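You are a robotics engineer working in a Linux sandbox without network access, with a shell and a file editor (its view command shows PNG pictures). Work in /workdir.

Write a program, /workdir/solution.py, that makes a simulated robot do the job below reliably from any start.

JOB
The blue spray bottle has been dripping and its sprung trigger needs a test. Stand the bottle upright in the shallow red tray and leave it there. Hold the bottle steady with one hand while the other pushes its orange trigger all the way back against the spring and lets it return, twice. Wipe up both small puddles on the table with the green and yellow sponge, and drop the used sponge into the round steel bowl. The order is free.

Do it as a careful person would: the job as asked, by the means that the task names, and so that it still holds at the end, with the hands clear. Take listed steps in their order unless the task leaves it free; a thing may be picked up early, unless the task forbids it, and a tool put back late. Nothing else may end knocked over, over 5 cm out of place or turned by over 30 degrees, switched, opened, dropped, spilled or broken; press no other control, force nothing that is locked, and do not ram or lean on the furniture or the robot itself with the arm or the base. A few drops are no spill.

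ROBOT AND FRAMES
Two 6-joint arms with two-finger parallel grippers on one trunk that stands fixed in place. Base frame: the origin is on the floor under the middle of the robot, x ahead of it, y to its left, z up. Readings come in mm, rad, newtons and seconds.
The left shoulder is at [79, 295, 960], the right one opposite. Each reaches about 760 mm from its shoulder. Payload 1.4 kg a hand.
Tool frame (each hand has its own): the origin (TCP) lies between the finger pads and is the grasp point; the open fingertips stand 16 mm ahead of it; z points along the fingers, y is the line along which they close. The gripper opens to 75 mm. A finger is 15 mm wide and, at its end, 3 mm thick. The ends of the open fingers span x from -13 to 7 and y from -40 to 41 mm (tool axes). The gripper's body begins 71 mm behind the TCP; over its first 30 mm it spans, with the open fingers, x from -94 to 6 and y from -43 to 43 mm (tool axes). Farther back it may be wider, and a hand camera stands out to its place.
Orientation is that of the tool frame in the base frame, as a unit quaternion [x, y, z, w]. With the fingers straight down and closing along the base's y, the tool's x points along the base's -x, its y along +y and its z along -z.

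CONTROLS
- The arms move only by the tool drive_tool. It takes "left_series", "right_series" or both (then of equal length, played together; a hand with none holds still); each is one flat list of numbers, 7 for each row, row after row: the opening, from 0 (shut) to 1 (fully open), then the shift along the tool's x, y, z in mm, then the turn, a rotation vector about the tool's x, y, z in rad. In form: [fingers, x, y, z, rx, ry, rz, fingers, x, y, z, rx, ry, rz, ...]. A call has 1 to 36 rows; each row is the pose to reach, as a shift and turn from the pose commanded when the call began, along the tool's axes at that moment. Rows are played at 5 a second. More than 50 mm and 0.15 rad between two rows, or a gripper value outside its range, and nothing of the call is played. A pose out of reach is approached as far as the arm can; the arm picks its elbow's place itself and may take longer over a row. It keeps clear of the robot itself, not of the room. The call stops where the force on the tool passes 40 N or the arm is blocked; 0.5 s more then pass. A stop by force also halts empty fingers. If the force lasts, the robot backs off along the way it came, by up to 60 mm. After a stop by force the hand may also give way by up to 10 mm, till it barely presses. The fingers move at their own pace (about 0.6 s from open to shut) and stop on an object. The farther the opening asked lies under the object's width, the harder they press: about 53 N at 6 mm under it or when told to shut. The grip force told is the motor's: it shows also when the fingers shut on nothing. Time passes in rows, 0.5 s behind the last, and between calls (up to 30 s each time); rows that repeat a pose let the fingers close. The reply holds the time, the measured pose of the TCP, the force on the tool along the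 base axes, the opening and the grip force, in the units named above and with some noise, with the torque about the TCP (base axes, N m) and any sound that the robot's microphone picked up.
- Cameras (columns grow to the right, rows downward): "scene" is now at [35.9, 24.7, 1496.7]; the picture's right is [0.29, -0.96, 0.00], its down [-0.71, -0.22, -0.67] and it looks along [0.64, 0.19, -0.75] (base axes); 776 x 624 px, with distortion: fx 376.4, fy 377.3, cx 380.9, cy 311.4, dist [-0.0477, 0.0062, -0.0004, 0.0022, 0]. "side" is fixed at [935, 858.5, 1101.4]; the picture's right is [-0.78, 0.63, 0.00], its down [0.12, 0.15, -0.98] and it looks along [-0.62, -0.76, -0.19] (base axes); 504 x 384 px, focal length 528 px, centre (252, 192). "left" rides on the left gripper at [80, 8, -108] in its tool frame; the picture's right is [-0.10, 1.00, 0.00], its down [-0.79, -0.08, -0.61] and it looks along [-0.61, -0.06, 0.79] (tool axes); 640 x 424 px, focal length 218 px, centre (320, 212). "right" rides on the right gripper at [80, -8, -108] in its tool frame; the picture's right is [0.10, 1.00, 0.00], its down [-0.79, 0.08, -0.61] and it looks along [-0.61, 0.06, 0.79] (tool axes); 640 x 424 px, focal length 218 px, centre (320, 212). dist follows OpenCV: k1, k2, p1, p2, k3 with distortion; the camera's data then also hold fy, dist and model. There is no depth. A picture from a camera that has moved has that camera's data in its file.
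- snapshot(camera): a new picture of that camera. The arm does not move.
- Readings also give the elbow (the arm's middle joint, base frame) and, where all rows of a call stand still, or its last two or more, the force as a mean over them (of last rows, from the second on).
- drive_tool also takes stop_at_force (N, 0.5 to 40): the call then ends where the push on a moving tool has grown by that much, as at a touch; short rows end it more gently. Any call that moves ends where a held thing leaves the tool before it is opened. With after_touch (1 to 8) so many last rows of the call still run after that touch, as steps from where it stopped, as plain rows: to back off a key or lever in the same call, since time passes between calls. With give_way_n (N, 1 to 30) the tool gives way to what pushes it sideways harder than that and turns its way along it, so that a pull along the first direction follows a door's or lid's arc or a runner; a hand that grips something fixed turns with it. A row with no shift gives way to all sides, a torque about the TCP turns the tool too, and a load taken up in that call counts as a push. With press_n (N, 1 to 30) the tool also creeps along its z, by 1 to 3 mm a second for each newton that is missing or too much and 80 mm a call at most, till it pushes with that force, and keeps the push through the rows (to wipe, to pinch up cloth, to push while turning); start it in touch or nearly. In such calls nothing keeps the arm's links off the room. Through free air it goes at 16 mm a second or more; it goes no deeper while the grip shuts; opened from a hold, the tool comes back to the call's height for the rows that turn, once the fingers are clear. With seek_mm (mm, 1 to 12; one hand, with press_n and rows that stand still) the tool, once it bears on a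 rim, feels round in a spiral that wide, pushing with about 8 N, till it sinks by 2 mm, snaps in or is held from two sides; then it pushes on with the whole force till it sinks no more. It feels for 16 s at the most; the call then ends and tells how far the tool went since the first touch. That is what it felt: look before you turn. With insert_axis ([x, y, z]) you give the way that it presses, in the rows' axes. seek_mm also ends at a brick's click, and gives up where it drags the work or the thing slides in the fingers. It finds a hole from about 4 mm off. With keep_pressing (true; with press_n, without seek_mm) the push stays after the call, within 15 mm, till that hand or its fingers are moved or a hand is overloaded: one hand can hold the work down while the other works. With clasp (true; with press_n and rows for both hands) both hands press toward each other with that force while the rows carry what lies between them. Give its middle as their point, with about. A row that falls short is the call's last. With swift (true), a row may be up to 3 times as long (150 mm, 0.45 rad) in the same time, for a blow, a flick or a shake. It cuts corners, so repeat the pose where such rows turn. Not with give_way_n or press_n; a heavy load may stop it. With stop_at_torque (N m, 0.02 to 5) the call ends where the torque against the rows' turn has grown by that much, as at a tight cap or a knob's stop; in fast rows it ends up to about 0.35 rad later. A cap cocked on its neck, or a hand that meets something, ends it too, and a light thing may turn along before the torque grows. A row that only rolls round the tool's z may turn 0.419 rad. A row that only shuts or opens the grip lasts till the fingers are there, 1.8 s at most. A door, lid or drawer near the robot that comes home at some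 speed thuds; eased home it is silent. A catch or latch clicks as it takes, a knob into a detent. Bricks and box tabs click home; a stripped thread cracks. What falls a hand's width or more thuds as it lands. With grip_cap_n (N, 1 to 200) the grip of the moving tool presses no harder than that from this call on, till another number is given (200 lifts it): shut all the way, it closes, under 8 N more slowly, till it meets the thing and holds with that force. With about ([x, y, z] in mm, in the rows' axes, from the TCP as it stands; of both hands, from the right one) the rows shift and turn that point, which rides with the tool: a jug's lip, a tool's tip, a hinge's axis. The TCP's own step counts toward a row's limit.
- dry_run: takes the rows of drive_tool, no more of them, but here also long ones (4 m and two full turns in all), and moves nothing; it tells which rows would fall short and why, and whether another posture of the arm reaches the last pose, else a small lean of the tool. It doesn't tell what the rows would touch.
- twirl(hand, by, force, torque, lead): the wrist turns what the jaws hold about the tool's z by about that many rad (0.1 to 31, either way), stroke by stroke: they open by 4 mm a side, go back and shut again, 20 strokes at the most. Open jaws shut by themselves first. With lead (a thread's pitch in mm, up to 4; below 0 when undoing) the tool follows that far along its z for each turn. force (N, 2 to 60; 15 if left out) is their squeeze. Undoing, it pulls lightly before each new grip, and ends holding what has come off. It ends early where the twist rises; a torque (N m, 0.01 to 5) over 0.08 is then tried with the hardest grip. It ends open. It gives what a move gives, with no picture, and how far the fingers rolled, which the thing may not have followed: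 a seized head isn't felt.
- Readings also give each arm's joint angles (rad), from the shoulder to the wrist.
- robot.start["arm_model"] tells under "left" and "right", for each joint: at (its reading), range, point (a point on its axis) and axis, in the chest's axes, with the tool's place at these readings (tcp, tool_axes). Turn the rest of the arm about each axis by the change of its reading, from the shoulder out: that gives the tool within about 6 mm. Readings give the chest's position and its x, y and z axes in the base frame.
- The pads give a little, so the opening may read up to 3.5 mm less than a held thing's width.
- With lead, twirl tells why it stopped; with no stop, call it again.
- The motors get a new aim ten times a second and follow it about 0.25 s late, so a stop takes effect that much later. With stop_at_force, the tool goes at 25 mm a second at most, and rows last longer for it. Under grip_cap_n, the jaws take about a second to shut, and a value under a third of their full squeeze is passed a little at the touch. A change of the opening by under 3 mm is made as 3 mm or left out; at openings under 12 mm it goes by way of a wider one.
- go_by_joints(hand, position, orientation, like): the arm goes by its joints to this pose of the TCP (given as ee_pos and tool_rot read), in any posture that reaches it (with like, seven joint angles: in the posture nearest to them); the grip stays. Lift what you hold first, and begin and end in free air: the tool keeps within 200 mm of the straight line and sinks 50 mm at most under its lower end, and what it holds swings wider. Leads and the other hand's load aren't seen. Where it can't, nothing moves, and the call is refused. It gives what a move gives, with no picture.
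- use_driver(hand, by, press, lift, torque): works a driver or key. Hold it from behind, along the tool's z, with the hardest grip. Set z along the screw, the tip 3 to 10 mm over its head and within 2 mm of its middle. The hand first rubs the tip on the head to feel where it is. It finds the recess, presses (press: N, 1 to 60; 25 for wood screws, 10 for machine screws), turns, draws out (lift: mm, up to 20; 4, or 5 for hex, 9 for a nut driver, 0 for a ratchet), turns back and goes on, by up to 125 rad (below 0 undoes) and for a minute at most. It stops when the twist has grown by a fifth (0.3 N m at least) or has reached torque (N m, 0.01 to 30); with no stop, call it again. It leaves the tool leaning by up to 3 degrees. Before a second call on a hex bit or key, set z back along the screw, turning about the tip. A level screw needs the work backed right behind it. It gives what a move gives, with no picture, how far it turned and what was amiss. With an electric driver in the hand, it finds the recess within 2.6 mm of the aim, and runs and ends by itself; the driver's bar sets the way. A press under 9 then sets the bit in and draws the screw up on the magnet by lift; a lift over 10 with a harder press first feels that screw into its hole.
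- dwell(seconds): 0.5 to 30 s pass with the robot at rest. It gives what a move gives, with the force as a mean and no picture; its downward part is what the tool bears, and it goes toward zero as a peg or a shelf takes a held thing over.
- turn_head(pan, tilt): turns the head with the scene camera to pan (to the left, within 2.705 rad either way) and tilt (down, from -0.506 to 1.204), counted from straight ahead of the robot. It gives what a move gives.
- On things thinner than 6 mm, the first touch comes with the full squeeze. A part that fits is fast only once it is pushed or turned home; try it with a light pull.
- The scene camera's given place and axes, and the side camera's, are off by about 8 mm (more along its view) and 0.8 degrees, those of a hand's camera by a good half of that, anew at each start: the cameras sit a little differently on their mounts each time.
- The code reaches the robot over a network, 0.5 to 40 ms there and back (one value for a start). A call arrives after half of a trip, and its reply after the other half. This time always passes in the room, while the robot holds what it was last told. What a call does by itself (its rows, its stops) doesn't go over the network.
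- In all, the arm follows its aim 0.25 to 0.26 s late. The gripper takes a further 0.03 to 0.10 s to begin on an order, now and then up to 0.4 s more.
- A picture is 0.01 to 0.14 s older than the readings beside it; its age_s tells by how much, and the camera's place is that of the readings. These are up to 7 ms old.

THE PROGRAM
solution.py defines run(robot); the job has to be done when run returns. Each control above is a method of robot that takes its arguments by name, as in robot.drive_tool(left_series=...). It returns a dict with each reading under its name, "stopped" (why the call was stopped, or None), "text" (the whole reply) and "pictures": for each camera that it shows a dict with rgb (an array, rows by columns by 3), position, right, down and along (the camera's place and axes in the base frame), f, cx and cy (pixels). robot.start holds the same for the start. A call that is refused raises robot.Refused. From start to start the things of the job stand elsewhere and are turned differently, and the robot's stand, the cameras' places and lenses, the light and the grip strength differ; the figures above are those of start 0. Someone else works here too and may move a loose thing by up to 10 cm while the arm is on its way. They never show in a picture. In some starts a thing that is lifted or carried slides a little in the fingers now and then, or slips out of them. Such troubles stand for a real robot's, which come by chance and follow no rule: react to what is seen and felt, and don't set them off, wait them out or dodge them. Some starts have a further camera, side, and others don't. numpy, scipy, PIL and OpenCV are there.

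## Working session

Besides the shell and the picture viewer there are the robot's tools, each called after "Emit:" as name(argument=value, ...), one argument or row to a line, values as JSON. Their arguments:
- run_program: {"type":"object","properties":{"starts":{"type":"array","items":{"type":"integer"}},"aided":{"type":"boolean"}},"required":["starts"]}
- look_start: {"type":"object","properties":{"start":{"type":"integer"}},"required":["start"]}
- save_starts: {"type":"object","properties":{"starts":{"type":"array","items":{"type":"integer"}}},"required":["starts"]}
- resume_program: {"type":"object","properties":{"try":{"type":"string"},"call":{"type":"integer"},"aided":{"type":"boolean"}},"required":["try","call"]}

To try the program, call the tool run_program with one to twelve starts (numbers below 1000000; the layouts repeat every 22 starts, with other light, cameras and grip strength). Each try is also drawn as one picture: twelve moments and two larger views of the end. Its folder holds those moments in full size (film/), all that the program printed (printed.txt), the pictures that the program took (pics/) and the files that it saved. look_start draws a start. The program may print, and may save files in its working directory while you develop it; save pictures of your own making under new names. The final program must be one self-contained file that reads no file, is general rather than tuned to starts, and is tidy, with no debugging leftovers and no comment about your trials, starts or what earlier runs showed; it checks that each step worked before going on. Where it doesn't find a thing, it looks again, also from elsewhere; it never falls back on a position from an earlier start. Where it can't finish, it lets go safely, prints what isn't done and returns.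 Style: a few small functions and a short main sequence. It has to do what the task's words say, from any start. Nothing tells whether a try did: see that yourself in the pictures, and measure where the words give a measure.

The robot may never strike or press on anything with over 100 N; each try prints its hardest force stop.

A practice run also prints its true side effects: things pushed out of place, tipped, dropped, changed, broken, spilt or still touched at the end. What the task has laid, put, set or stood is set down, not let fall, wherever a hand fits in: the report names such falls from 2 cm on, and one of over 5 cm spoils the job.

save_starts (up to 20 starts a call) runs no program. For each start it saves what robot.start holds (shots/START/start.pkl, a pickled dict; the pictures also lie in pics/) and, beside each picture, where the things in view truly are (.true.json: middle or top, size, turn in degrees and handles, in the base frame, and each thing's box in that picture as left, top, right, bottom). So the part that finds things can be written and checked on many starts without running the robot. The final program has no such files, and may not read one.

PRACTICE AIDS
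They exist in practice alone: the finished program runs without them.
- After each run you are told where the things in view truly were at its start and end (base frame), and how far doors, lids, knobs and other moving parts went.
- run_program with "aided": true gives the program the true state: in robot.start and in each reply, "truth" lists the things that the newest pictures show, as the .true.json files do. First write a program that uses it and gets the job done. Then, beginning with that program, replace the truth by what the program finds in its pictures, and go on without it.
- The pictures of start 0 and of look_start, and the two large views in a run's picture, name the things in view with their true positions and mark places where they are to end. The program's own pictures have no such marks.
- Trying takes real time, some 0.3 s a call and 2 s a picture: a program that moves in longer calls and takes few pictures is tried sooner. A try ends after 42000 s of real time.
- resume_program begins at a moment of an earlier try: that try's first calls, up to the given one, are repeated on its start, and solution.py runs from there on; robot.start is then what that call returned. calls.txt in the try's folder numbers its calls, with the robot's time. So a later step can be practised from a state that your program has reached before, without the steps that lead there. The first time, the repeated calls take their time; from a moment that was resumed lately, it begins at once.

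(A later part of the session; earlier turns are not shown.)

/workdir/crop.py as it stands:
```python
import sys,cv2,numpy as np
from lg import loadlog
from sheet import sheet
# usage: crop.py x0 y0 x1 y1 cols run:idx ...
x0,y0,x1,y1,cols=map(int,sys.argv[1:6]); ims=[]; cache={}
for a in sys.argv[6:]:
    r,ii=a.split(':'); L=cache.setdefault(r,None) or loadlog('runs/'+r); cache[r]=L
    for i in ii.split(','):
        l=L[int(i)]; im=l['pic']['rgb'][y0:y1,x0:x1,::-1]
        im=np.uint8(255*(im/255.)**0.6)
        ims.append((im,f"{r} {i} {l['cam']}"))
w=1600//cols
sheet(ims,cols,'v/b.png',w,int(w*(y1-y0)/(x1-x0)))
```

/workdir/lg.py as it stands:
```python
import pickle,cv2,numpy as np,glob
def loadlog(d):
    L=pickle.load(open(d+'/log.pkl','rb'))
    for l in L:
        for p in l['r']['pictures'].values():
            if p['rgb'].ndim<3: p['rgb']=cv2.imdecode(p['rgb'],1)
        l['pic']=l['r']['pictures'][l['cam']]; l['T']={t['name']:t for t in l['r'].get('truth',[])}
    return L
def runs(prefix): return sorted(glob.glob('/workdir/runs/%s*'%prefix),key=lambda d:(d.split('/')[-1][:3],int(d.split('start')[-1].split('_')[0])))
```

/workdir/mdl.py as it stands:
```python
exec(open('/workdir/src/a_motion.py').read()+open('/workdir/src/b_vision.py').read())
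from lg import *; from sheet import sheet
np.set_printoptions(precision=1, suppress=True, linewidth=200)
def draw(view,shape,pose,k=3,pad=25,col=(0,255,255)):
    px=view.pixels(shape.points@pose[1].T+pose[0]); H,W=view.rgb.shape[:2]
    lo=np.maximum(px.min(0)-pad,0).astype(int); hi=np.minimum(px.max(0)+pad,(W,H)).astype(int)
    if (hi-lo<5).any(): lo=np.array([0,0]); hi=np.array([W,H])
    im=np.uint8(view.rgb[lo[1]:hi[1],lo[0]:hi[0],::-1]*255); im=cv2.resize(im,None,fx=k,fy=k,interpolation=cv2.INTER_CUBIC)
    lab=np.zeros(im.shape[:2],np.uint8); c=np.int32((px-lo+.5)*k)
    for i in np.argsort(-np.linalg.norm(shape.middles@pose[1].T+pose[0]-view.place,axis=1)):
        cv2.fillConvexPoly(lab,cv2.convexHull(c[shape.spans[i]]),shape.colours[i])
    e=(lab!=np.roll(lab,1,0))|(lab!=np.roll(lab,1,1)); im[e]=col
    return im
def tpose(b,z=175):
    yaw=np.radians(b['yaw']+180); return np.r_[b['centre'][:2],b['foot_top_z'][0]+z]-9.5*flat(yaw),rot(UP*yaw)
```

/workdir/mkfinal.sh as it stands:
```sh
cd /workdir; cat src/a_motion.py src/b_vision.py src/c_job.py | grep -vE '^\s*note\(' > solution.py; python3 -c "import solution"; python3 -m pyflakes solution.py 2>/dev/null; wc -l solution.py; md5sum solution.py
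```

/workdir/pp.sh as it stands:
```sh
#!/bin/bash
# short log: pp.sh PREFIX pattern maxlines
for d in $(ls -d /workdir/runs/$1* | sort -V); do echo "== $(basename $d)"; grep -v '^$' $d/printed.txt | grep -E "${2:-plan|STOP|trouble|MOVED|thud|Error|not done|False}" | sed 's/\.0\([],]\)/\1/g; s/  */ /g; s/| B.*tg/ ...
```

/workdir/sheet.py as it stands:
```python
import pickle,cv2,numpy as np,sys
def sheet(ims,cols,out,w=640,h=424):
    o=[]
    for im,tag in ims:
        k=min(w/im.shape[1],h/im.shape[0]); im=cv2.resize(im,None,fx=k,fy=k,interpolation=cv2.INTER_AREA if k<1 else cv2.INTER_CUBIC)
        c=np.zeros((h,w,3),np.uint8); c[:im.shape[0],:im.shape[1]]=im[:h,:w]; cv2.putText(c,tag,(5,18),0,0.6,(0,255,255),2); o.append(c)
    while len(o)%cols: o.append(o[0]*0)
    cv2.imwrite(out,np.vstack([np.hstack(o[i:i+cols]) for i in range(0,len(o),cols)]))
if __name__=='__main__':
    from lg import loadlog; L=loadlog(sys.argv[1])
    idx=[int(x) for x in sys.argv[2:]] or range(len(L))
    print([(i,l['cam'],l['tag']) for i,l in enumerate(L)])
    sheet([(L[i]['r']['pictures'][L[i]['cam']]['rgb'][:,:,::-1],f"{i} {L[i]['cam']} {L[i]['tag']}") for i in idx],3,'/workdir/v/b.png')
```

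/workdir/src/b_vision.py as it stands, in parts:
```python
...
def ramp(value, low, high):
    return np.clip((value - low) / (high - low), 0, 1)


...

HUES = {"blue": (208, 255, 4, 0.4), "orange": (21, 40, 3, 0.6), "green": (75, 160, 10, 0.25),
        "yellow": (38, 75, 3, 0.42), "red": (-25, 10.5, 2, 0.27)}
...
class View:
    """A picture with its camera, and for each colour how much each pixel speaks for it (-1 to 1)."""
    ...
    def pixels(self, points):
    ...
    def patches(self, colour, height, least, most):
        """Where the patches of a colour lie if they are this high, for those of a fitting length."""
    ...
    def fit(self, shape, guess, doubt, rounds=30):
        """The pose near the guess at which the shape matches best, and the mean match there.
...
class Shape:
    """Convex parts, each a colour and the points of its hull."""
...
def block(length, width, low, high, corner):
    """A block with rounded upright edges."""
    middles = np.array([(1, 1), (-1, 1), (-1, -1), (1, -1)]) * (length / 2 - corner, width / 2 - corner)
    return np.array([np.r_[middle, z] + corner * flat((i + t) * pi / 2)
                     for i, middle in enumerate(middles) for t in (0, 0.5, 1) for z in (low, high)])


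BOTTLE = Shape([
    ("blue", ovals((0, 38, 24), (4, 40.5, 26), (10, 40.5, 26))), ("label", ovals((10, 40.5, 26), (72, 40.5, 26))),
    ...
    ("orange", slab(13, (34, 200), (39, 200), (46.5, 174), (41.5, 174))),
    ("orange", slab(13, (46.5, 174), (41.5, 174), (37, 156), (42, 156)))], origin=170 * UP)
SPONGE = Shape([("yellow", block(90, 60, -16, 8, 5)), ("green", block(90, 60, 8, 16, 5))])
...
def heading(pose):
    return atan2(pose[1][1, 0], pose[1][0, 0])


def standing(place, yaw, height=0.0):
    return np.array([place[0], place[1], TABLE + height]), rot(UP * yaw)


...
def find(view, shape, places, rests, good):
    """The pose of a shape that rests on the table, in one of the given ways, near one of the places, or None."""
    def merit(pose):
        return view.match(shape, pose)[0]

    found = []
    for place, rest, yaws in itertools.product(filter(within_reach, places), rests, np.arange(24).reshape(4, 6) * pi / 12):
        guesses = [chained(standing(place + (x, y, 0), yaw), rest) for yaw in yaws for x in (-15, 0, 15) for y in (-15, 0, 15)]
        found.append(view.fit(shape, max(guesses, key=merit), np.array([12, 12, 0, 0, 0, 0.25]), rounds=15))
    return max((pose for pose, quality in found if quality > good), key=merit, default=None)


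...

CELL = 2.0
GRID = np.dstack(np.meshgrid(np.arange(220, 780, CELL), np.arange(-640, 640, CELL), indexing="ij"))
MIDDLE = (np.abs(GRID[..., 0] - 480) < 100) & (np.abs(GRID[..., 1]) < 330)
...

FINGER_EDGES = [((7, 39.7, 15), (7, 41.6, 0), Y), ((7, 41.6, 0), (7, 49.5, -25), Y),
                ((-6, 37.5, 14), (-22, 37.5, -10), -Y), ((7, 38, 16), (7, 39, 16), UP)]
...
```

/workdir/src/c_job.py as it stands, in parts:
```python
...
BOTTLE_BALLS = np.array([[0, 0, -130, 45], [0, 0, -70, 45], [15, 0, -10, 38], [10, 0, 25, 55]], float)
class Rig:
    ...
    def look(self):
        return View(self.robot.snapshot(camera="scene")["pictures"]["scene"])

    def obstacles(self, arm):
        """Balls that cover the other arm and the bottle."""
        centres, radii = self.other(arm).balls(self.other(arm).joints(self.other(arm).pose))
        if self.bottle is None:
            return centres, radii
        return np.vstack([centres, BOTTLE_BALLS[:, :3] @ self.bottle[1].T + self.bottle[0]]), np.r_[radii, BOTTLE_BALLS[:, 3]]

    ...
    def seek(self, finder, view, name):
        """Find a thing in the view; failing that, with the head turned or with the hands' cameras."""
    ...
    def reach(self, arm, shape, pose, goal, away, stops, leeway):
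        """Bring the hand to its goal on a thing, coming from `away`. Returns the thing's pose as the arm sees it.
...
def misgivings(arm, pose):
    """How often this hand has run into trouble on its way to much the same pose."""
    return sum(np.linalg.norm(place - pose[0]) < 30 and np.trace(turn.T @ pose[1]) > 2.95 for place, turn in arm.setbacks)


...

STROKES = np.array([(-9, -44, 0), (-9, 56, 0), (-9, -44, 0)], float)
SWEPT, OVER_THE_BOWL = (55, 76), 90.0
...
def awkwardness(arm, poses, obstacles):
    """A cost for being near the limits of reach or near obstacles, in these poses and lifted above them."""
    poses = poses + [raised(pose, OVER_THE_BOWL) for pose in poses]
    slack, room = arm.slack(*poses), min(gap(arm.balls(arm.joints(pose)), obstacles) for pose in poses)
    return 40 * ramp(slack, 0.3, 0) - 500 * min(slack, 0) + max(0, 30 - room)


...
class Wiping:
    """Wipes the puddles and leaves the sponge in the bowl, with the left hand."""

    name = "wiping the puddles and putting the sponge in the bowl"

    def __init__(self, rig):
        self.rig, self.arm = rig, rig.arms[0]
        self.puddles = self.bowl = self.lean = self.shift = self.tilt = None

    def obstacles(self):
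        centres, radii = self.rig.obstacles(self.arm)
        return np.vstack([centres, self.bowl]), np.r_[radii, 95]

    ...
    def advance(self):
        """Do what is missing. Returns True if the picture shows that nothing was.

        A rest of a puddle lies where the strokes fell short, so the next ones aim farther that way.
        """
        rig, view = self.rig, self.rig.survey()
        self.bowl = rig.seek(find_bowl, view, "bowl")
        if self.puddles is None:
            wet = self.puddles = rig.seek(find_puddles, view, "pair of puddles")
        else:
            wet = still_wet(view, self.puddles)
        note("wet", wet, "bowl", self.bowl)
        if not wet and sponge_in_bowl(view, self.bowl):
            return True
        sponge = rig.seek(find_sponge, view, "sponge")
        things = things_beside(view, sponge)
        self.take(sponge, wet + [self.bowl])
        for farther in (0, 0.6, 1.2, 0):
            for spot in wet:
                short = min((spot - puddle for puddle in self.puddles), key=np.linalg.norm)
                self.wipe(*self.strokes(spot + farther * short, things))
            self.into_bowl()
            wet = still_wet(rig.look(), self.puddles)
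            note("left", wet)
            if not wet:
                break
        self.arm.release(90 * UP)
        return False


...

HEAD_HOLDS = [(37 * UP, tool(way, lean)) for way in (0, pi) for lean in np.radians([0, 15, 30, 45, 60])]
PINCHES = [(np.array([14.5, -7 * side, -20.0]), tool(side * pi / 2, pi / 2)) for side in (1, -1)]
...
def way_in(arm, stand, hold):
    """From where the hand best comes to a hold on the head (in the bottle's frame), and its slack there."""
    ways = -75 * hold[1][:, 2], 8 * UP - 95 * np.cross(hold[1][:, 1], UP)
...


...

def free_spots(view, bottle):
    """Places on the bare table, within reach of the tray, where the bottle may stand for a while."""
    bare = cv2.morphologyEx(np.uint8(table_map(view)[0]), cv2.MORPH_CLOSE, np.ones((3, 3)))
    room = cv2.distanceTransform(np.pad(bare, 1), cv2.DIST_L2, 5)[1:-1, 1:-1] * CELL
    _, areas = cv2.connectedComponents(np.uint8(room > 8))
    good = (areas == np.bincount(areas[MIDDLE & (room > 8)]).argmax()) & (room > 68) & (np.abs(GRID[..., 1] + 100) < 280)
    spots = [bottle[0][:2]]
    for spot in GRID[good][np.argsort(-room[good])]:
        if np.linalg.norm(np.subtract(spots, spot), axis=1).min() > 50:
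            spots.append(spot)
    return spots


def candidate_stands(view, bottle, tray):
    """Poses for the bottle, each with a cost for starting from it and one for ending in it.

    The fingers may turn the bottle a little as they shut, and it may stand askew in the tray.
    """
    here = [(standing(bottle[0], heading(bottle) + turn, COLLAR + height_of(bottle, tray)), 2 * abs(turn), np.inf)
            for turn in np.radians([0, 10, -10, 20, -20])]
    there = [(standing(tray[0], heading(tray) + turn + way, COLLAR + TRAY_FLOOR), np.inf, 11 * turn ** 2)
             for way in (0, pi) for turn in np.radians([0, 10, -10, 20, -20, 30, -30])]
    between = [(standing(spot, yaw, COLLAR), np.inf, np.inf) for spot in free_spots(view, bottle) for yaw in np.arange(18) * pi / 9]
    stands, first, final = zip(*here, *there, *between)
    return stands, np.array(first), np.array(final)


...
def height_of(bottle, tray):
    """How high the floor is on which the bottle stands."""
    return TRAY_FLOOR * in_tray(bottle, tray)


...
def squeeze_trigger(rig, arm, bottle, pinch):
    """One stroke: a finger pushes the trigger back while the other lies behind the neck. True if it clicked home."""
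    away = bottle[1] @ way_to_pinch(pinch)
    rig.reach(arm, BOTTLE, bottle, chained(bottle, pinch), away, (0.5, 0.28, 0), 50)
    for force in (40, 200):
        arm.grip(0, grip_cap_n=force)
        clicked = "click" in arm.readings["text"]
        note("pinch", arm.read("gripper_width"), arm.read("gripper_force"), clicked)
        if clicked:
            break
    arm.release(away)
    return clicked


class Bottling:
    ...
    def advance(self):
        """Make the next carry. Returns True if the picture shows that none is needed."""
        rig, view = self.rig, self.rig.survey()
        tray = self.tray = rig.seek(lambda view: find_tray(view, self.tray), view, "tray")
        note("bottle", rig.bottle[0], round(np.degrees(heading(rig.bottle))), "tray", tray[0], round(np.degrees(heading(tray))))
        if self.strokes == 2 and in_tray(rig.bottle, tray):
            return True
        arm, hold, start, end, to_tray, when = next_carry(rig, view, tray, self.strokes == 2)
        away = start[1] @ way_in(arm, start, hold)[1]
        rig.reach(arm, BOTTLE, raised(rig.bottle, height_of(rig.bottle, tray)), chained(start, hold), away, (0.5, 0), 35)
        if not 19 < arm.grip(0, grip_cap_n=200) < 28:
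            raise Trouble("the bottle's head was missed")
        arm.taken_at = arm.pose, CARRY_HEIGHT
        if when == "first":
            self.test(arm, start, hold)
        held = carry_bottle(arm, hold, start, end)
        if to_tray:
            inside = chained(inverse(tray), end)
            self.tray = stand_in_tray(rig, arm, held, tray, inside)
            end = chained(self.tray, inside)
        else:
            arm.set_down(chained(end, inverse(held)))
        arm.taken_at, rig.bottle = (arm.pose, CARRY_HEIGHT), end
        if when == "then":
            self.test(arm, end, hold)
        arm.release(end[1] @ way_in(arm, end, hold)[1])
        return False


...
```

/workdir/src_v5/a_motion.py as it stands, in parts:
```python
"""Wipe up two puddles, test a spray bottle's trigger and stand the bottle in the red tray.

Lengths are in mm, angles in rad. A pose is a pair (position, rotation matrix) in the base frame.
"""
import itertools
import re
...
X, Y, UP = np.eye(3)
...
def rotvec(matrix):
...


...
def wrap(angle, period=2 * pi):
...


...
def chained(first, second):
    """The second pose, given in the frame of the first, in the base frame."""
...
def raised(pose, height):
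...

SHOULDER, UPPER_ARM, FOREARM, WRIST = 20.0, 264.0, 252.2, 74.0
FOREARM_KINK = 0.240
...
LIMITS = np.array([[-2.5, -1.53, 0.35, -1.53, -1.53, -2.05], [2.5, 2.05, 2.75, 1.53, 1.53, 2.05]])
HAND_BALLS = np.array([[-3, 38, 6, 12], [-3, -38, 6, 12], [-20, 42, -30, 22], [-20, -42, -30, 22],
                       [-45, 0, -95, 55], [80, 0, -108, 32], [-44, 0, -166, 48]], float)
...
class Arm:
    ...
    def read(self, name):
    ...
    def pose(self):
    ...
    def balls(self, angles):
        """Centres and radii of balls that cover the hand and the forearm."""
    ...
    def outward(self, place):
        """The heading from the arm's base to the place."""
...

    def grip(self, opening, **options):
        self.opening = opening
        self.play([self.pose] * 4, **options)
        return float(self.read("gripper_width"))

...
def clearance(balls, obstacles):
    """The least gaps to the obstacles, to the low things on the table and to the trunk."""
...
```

```bash
cd /workdir && python3 t51.py 034; ./pp.sh 034 'STOP|trouble|MOVED|thud|Error|not done|False' 6 | grep -B1 -v '^=='; python3 - <<'E'
from lg import *
L=loadlog('runs/034_start2023'); print([(i,l['cam'],l['tag']) for i,l in enumerate(L)])
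E
python3 crop.py 130 200 430 420 3 034_start2023:3,7,9,10 033_start2012:3,7
```

```text
start2003 L0.35 (-91,-10,0|11,47) (3,0,-22|22,18)
start2009 L0.55 (-4,0,-22|24,19) (-80,-20,0|18,55)
start2012 L0.45 (-76,0,0|21,43) (18,10,0|16,32)
start2013 L0.35 (-32,0,22|15,17) (2,0,-22|16,18)
start2021 L0.75 (-20,0,0|21,21) (-50,-10,0|30,33)
start2023 L0.35 (16,0,-22|15,20) (12,0,0|12,32) REST[-4. 19.] (-11,10,-22|17,18)
[(0, 'scene', ' c2'), (1, 'left', ' c5'), (2, 'right', ' c6'), (3, 'scene', ' c7'), (4, 'left', 'take c9'), (5, 'left', 'reach c12'), (6, 'scene', 'wiped c47'), (7, 'scene', 'wiped c51'), (8, 'scene', 'wiped c67'), (9, 'scene', 'wiped c71'), (10, 'scene', 'left c76')]
```

View /workdir/v/b.png

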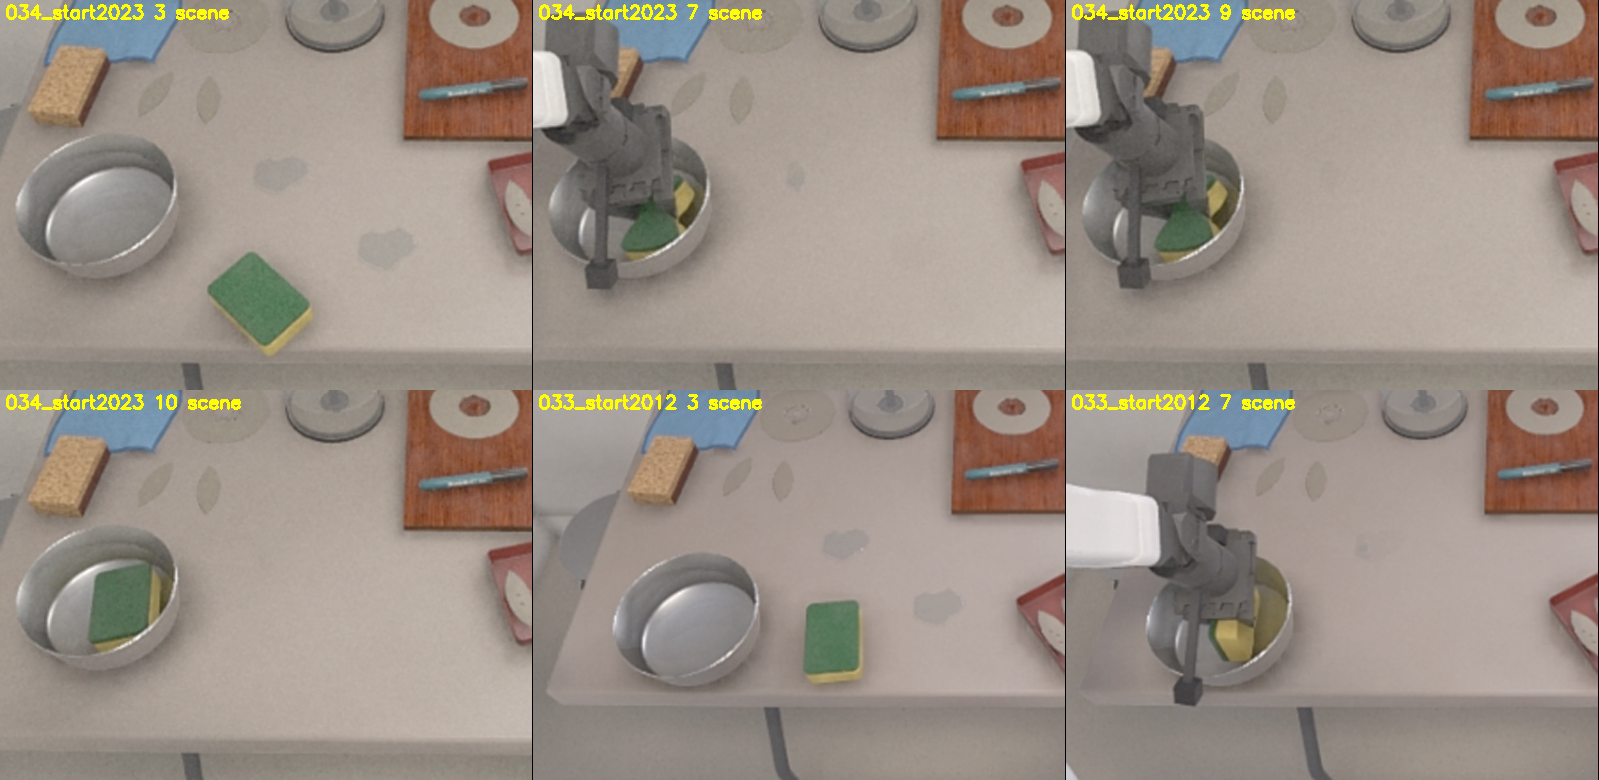

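```bash
cd /workdir && cat > t52.py <<'E'
import sys,cv2,numpy as np
from lg import *
from sheet import sheet
from mdl import *
ims=[]
for r in sum([runs(a) for a in sys.argv[1:]],[]):
    L=loadlog(r); W=[l for l in L if l['cam']=='scene' and l['tag'].startswith('wiped') and l['st']['left_gripper_force']>3]
    if not W: continue
    l=W[1] if len(W)>1 else W[0]; v=View(l['pic']); px=v.pixels(np.array([l['st']['left_ee_pos']]))[0].astype(int)
    im=l['pic']['rgb'][px[1]-45:px[1]+45,px[0]-45:px[0]+45,::-1]
    ims.append((np.uint8(255*(im/255.)**0.6),'%s %.0f %.0f'%(r[-4:],l['st']['left_gripper_width'],l['st']['left_gripper_force'])))
sheet(ims,8,'v/b.png',190,190)
E
python3 t52.py 032 033 034
```

```text
(no output)
```

View /workdir/v/b.png

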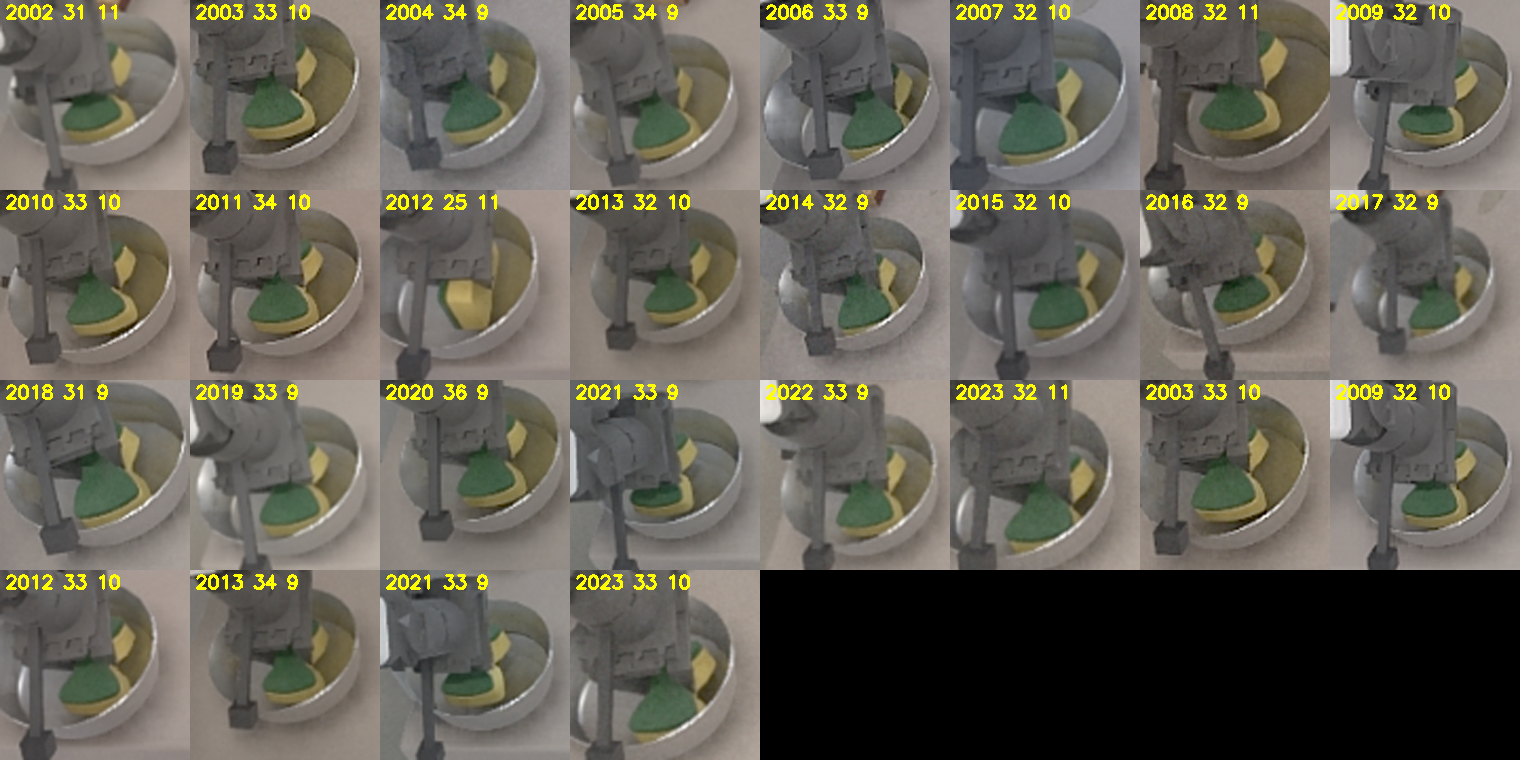

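```bash
cd /workdir && cp -r src src_v6 && python3 - <<'E'
p='src/c_job.py'; s=open(p).read()
def rep(a,b):
    global s
    assert s.count(a)==1,(a,s.count(a)); s=s.replace(a,b)
rep('"""Wipes the puddles and leaves the sponge in the bowl, with the left hand."""','"""Wipes the puddles and leaves the sponge in the bowl, with the hand on the bowl\'s side."""')
rep("""        self.rig, self.arm = rig, rig.arms[0]
        self.puddles = self.bowl = self.lean = self.shift = self.tilt = None""","""        self.rig = rig
        self.arm = self.puddles = self.bowl = self.lean = self.shift = self.tilt = None""")
rep("""        self.bowl = rig.seek(find_bowl, view, "bowl")
        if self.puddles""","""        self.bowl = rig.seek(find_bowl, view, "bowl")
        self.arm = min(rig.arms, key=lambda arm: np.linalg.norm(arm.base - self.bowl))
        if self.puddles""")
rep("def free_spots(view, bottle):","def free_spots(view, bottle, tray):")
rep("""    good = (areas == np.bincount(areas[MIDDLE & (room > 8)]).argmax()) & (room > 68) & (np.abs(GRID[..., 1] + 100) < 280)
""","""    table = areas == np.bincount(areas[MIDDLE & (room > 8)], minlength=1).argmax()
    good = table & (room > 68) & (np.abs(GRID[..., 1] - tray[0][1]) < 330)
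""")
rep("free_spots(view, bottle) for","free_spots(view, bottle, tray) for")
open(p,'w').write(s)
E
bash mkfinal.sh; awk 'length>120 {print FILENAME": "FNR": "$0}' src/*.py | grep -v 'note('
```

```text
1079 solution.py
c41f1ccb9d7de4e4518437887169fabc  solution.py
src/a_motion.py: 108:         """How far the arm stays from its joints' limits and from the trunk in all these poses; below 0: out of reach."""
src/a_motion.py: 136:             rows = [np.r_[self.opening, turn.T @ (p - place), rotvec(turn.T @ r)] for p, r in poses[first + 1:first + 37]]
src/a_motion.py: 151:         first, last = (self.outward(place) + wrap(atan2(-turn[0, 1], turn[1, 1]) - self.outward(place)) for place, turn in (start, goal))
src/a_motion.py: 185:         """Lower the hand over the goal until it sinks no more. Well above the goal it insists longer, as joints stick."""
src/a_motion.py: 211:         need = np.min([(38, 38, 20)] + [clearance(self.balls(angles), obstacles) for angles in (start, end)], axis=0) - 3
src/b_vision.py: 35:         shares[name] = core * ramp(strength / (cv2.dilate(strength, near) + 1e-3), 0.2, 0.65) * ramp(sat / least, 0.35, 0.7)
src/b_vision.py: 53:         odds.update(none=0 * odds["red"], lining=self.is_a["red"], white=self.is_a["pale"] - 1 + 0.3 * self.is_a["bright"],
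src/b_vision.py: 168: TRAY = Shape([("table", block(153, 113, 0, 0, 15)), ("red", block(125, 85, 0, 22, 7)), ("lining", block(88, 62, 12, 12.5, 15))])
src/b_vision.py: 192:     for place, rest, yaws in itertools.product(filter(within_reach, places), rests, np.arange(24).reshape(4, 6) * pi / 12):
src/b_vision.py: 193:         guesses = [chained(standing(place + (x, y, 0), yaw), rest) for yaw in yaws for x in (-15, 0, 15) for y in (-15, 0, 15)]
src/c_job.py: 28:         return np.vstack([centres, BOTTLE_BALLS[:, :3] @ self.bottle[1].T + self.bottle[0]]), np.r_[radii, BOTTLE_BALLS[:, 3]]
src/c_job.py: 91:     return sum(np.linalg.norm(place - pose[0]) < 30 and np.trace(turn.T @ pose[1]) > 2.95 for place, turn in arm.setbacks)
src/c_job.py: 119:     return any(np.linalg.norm((place - bowl)[:2]) < 58 for colour in ("green", "yellow") for place in view.patches(colour, 36, 35, 140))
src/c_job.py: 141:             return (awkwardness(arm, [pose], self.obstacles()) + awkwardness(arm, beyond + [pose], self.rig.obstacles(arm))
src/c_job.py: 145:         way, self.lean = min(itertools.product(heading(sponge) + np.array([0, pi]), (0.35, 0.45, 0.55, 0.65, 0.75)), key=cost)
src/c_job.py: 148:         felt = self.rig.reach(arm, SPONGE, sponge, goal, -90 * goal[1][:, 2] + 60 * (self.lean - 0.35) * UP, (0.45, 0), 30)
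src/c_job.py: 155:         """The hand's pose with the held sponge flat on the table at the place, as far off as the arm was in taking it."""
src/c_job.py: 181:         """Press the sponge down at the path's start and rub it there and back; the pressed hand drifts ahead meanwhile."""
src/c_job.py: 309:     between = [(standing(spot, yaw, COLLAR), np.inf, np.inf) for spot in free_spots(view, bottle, tray) for yaw in np.arange(18) * pi / 9]
src/c_job.py: 364:     seen, quality = arm.look().fit(BOTTLE, chained(arm.pose, expected), np.array([5, 5, 7, 0.04, 0.04, 0.04]), rounds=20)
src/c_job.py: 465:         rig.reach(arm, BOTTLE, raised(rig.bottle, height_of(rig.bottle, tray)), chained(start, hold), away, (0.5, 0), 35)
```

```bash
cd /workdir && python3 - <<'E'
def edit(p,pairs):
    s=open(p).read()
    for a,b in pairs:
        assert s.count(a)==1,(a,s.count(a)); s=s.replace(a,b)
    open(p,'w').write(s)
edit('src/a_motion.py',[
('''"""Wipe up two puddles, test a spray bottle's trigger and stand the bottle in the red tray.

Lengths''','''"""Wipe up two puddles, test a spray bottle's trigger and stand the bottle in the red tray.

Each chore looks at the table, does the next thing that is missing, and starts over until the picture shows it done.
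Things are found by laying their coloured shapes over the pictures: first the head camera's, then the hand's.
Lengths'''),
('''SHOULDER, UPPER_ARM, FOREARM, WRIST = 20.0''','''# The links of an arm, the TCP as seen from the wrist, and the joints' ranges.
SHOULDER, UPPER_ARM, FOREARM, WRIST = 20.0'''),
('''HAND_BALLS = np.array''','''# Balls (x, y, z, radius in tool axes) round the fingers, the gripper's body, its camera and the wrist.
HAND_BALLS = np.array'''),
('''"""How far the arm stays from its joints' limits and from the trunk in all these poses; below 0: out of reach."""''','''"""How far the arm stays from its joints' limits and from the trunk in these poses; below 0: out of reach."""'''),
('''            rows = [np.r_[self.opening, turn.T @ (p - place), rotvec(turn.T @ r)] for p, r in poses[first + 1:first + 37]]
''','''            rows = [np.r_[self.opening, turn.T @ (p - place), rotvec(turn.T @ r)]
                    for p, r in poses[first + 1:first + 37]]
'''),
('''        first, last = (self.outward(place) + wrap(atan2(-turn[0, 1], turn[1, 1]) - self.outward(place)) for place, turn in (start, goal))
''','''        first, last = (self.outward(place) + wrap(atan2(-turn[0, 1], turn[1, 1]) - self.outward(place))
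                       for place, turn in (start, goal))
'''),
('''"""Lower the hand over the goal until it sinks no more. Well above the goal it insists longer, as joints stick."""''','''"""Lower the hand over the goal until it sinks no more. Well above it, it insists longer, as joints stick."""'''),
('''        need = np.min([(38, 38, 20)] + [clearance(self.balls(angles), obstacles) for angles in (start, end)], axis=0) - 3
''','''        at_the_ends = [clearance(self.balls(angles), obstacles) for angles in (start, end)]
        need = np.min([(38, 38, 20)] + at_the_ends, axis=0) - 3
'''),
('''    def grip(self, opening, **options):
''','''    def grip(self, opening, **options):
        """Move the fingers; returns the width at which they come to rest."""
'''),
])
edit('src/b_vision.py',[
('''HUES = {''','''# For each colour: its range of hue, the softness of that range's ends and its least saturation.
HUES = {'''),
('''        shares[name] = core * ramp(strength / (cv2.dilate(strength, near) + 1e-3), 0.2, 0.65) * ramp(sat / least, 0.35, 0.7)
''','''        share = strength / (cv2.dilate(strength, near) + 1e-3)
        shares[name] = core * ramp(share, 0.2, 0.65) * ramp(sat / least, 0.35, 0.7)
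'''),
('''        odds.update(none=0 * odds["red"], lining=self.is_a["red"], white=self.is_a["pale"] - 1 + 0.3 * self.is_a["bright"],
                    label=1.2 * np.maximum(self.is_a["blue"], self.is_a["green"]) - 0.2, table=-self.is_a["tinted"])
''','''        odds.update(none=0 * odds["red"], lining=self.is_a["red"], table=-self.is_a["tinted"],
                    white=self.is_a["pale"] - 1 + 0.3 * self.is_a["bright"],
                    label=1.2 * np.maximum(self.is_a["blue"], self.is_a["green"]) - 0.2)
'''),
('''BOTTLE = Shape([''','''# The bottle's frame lies in its collar, with x toward the nozzle.
COLLAR = 170.0
BOTTLE = Shape(['''),
("origin=170 * UP)","origin=COLLAR * UP)"),
('''TRAY = Shape([("table", block(153, 113, 0, 0, 15)), ("red", block(125, 85, 0, 22, 7)), ("lining", block(88, 62, 12, 12.5, 15))])
COLLAR = 170.0
''','''TRAY = Shape([("table", block(153, 113, 0, 0, 15)), ("red", block(125, 85, 0, 22, 7)),
              ("lining", block(88, 62, 12, 12.5, 15))])
'''),
('''    found = []
    for place, rest, yaws in itertools.product(filter(within_reach, places), rests, np.arange(24).reshape(4, 6) * pi / 12):
        guesses = [chained(standing(place + (x, y, 0), yaw), rest) for yaw in yaws for x in (-15, 0, 15) for y in (-15, 0, 15)]
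''','''    found, quarters = [], np.arange(24).reshape(4, 6) * pi / 12
    for place, rest, yaws in itertools.product(filter(within_reach, places), rests, quarters):
        guesses = [chained(standing(place + (x, y, 0), yaw), rest)
                   for yaw in yaws for x in (-15, 0, 15) for y in (-15, 0, 15)]
'''),
('''CELL = 2.0
''','''# A grid of points over the table.
CELL = 2.0
'''),
('''FINGER_EDGES = [''','''# Edges of an open finger in tool axes, each with its outward direction.
FINGER_EDGES = ['''),
])
edit('src/c_job.py',[
('''        return np.vstack([centres, BOTTLE_BALLS[:, :3] @ self.bottle[1].T + self.bottle[0]]), np.r_[radii, BOTTLE_BALLS[:, 3]]
''','''        place, turn = self.bottle
        return np.vstack([centres, place + BOTTLE_BALLS[:, :3] @ turn.T]), np.r_[radii, BOTTLE_BALLS[:, 3]]
'''),
('''    return sum(np.linalg.norm(place - pose[0]) < 30 and np.trace(turn.T @ pose[1]) > 2.95 for place, turn in arm.setbacks)
''','''    return sum(np.linalg.norm(place - pose[0]) < 30 and np.trace(turn.T @ pose[1]) > 2.95
               for place, turn in arm.setbacks)
'''),
('''STROKES = np.array''','''# The sponge's path round a puddle's middle (along and across its length), and the half size of what it sweeps.
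STROKES = np.array'''),
('''    return any(np.linalg.norm((place - bowl)[:2]) < 58 for colour in ("green", "yellow") for place in view.patches(colour, 36, 35, 140))
''','''    return any(np.linalg.norm((place - bowl)[:2]) < 58
               for colour in ("green", "yellow") for place in view.patches(colour, 36, 35, 140))
'''),
('''            return (awkwardness(arm, [pose], self.obstacles()) + awkwardness(arm, beyond + [pose], self.rig.obstacles(arm))
                    + 20 * hold[1] + 5 * misgivings(arm, pose))

        arm = self.arm
        way, self.lean = min(itertools.product(heading(sponge) + np.array([0, pi]), (0.35, 0.45, 0.55, 0.65, 0.75)), key=cost)
''','''            return (awkwardness(arm, [pose], self.obstacles()) + 20 * hold[1] + 5 * misgivings(arm, pose)
                    + awkwardness(arm, beyond + [pose], self.rig.obstacles(arm)))

        arm, either_way = self.arm, heading(sponge) + np.array([0, pi])
        way, self.lean = min(itertools.product(either_way, (0.35, 0.45, 0.55, 0.65, 0.75)), key=cost)
'''),
('''        felt = self.rig.reach(arm, SPONGE, sponge, goal, -90 * goal[1][:, 2] + 60 * (self.lean - 0.35) * UP, (0.45, 0), 30)
''','''        away = 60 * (self.lean - 0.35) * UP - 90 * goal[1][:, 2]
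        felt = self.rig.reach(arm, SPONGE, sponge, goal, away, stops=(0.45, 0), leeway=30)
'''),
('''"""The hand's pose with the held sponge flat on the table at the place, as far off as the arm was in taking it."""''','''"""The hand's pose with the sponge flat on the table at the place, as far off as the arm was in taking it."""'''),
('''"""Press the sponge down at the path's start and rub it there and back; the pressed hand drifts ahead meanwhile."""''','''"""Press the sponge down at the path's start and rub it there and back."""'''),
('''HEAD_HOLDS = [''','''# The hands' poses in the bottle's frame: across the head from behind or in front, and round the trigger from a side.
HEAD_HOLDS = ['''),
('''    between = [(standing(spot, yaw, COLLAR), np.inf, np.inf) for spot in free_spots(view, bottle, tray) for yaw in np.arange(18) * pi / 9]
''','''    between = [(standing(spot, yaw, COLLAR), np.inf, np.inf)
               for spot in free_spots(view, bottle, tray) for yaw in np.arange(18) * pi / 9]
'''),
('''    seen, quality = arm.look().fit(BOTTLE, chained(arm.pose, expected), np.array([5, 5, 7, 0.04, 0.04, 0.04]), rounds=20)
''','''    doubt = np.array([5, 5, 7, 0.04, 0.04, 0.04])
    seen, quality = arm.look().fit(BOTTLE, chained(arm.pose, expected), doubt, rounds=20)
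'''),
('''        away = start[1] @ way_in(arm, start, hold)[1]
        rig.reach(arm, BOTTLE, raised(rig.bottle, height_of(rig.bottle, tray)), chained(start, hold), away, (0.5, 0), 35)
''','''        bottle, away = raised(rig.bottle, height_of(rig.bottle, tray)), start[1] @ way_in(arm, start, hold)[1]
        rig.reach(arm, BOTTLE, bottle, chained(start, hold), away, stops=(0.5, 0), leeway=35)
'''),
("away, (0.5, 0.28, 0), 50)","away, stops=(0.5, 0.28, 0), leeway=50)"),
])
E
bash mkfinal.sh; awk 'length>120' solution.py; sed -n '/^def next_carry/,/^# ---/p' solution.py
```

```text
1103 solution.py
d3b4bd54a8e617ba7af89f47292979a9  solution.py
def next_carry(rig, view, tray, tested):
    """The first carry of the cheapest way to get the trigger tested and the bottle into the tray.

    Returns the arm, its hold, the bottle's poses before and after, whether that is in the tray, and when to test.
    """
    stands, first, final = candidate_stands(view, rig.bottle, tray)
    grips = list(itertools.product(rig.arms, HEAD_HOLDS))
    pick = np.array([[holding_cost(arm, stand, hold) for stand in stands] for arm, hold in grips])
    test, put = np.full(pick.shape, 0.0 if tested else np.inf), np.where(np.isfinite(first), np.inf, pick)
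    for g, s in zip(*np.nonzero(np.isfinite(pick))):
        arm, hold = grips[g]
        if not tested:
            test[g, s] = best_pinch(rig, arm, stands[s], hold)[0]
        if np.isfinite(final[s]):
            put[g, s] += hiding_cost(arm, stands[s], hold, view.place)
    after_test, before_test = final, np.full(len(stands), np.inf)
    further_carry = np.where(np.isfinite(final), 4, 1)
    for _ in range(4):
        tested_first = put + after_test
        tested_later = put + np.minimum(test + after_test, before_test)
        rest = np.minimum(test + tested_first.min(axis=1)[:, None], tested_later.min(axis=1)[:, None])
        after_test = np.minimum(final, further_carry + (pick + tested_first.min(axis=1)[:, None]).min(axis=0))
        before_test = further_carry + (pick + rest).min(axis=0)
    total = first + pick + rest
    g, s = np.unravel_index(total.argmin(), total.shape)
    if total[g, s] == np.inf:
        raise Trouble("the bottle or the tray is out of reach")
    at_once = not tested and test[g, s] + tested_first[g].min() <= tested_later[g].min()
    end = (tested_first if tested or at_once else tested_later)[g].argmin()
    when = "first" if at_once else "then" if not tested and test[g, end] + after_test[end] <= before_test[end] else None
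    return *grips[g], stands[s], stands[end], np.isfinite(final[end]), when


# ---------------------------------------------------------------- handling the bottle
```

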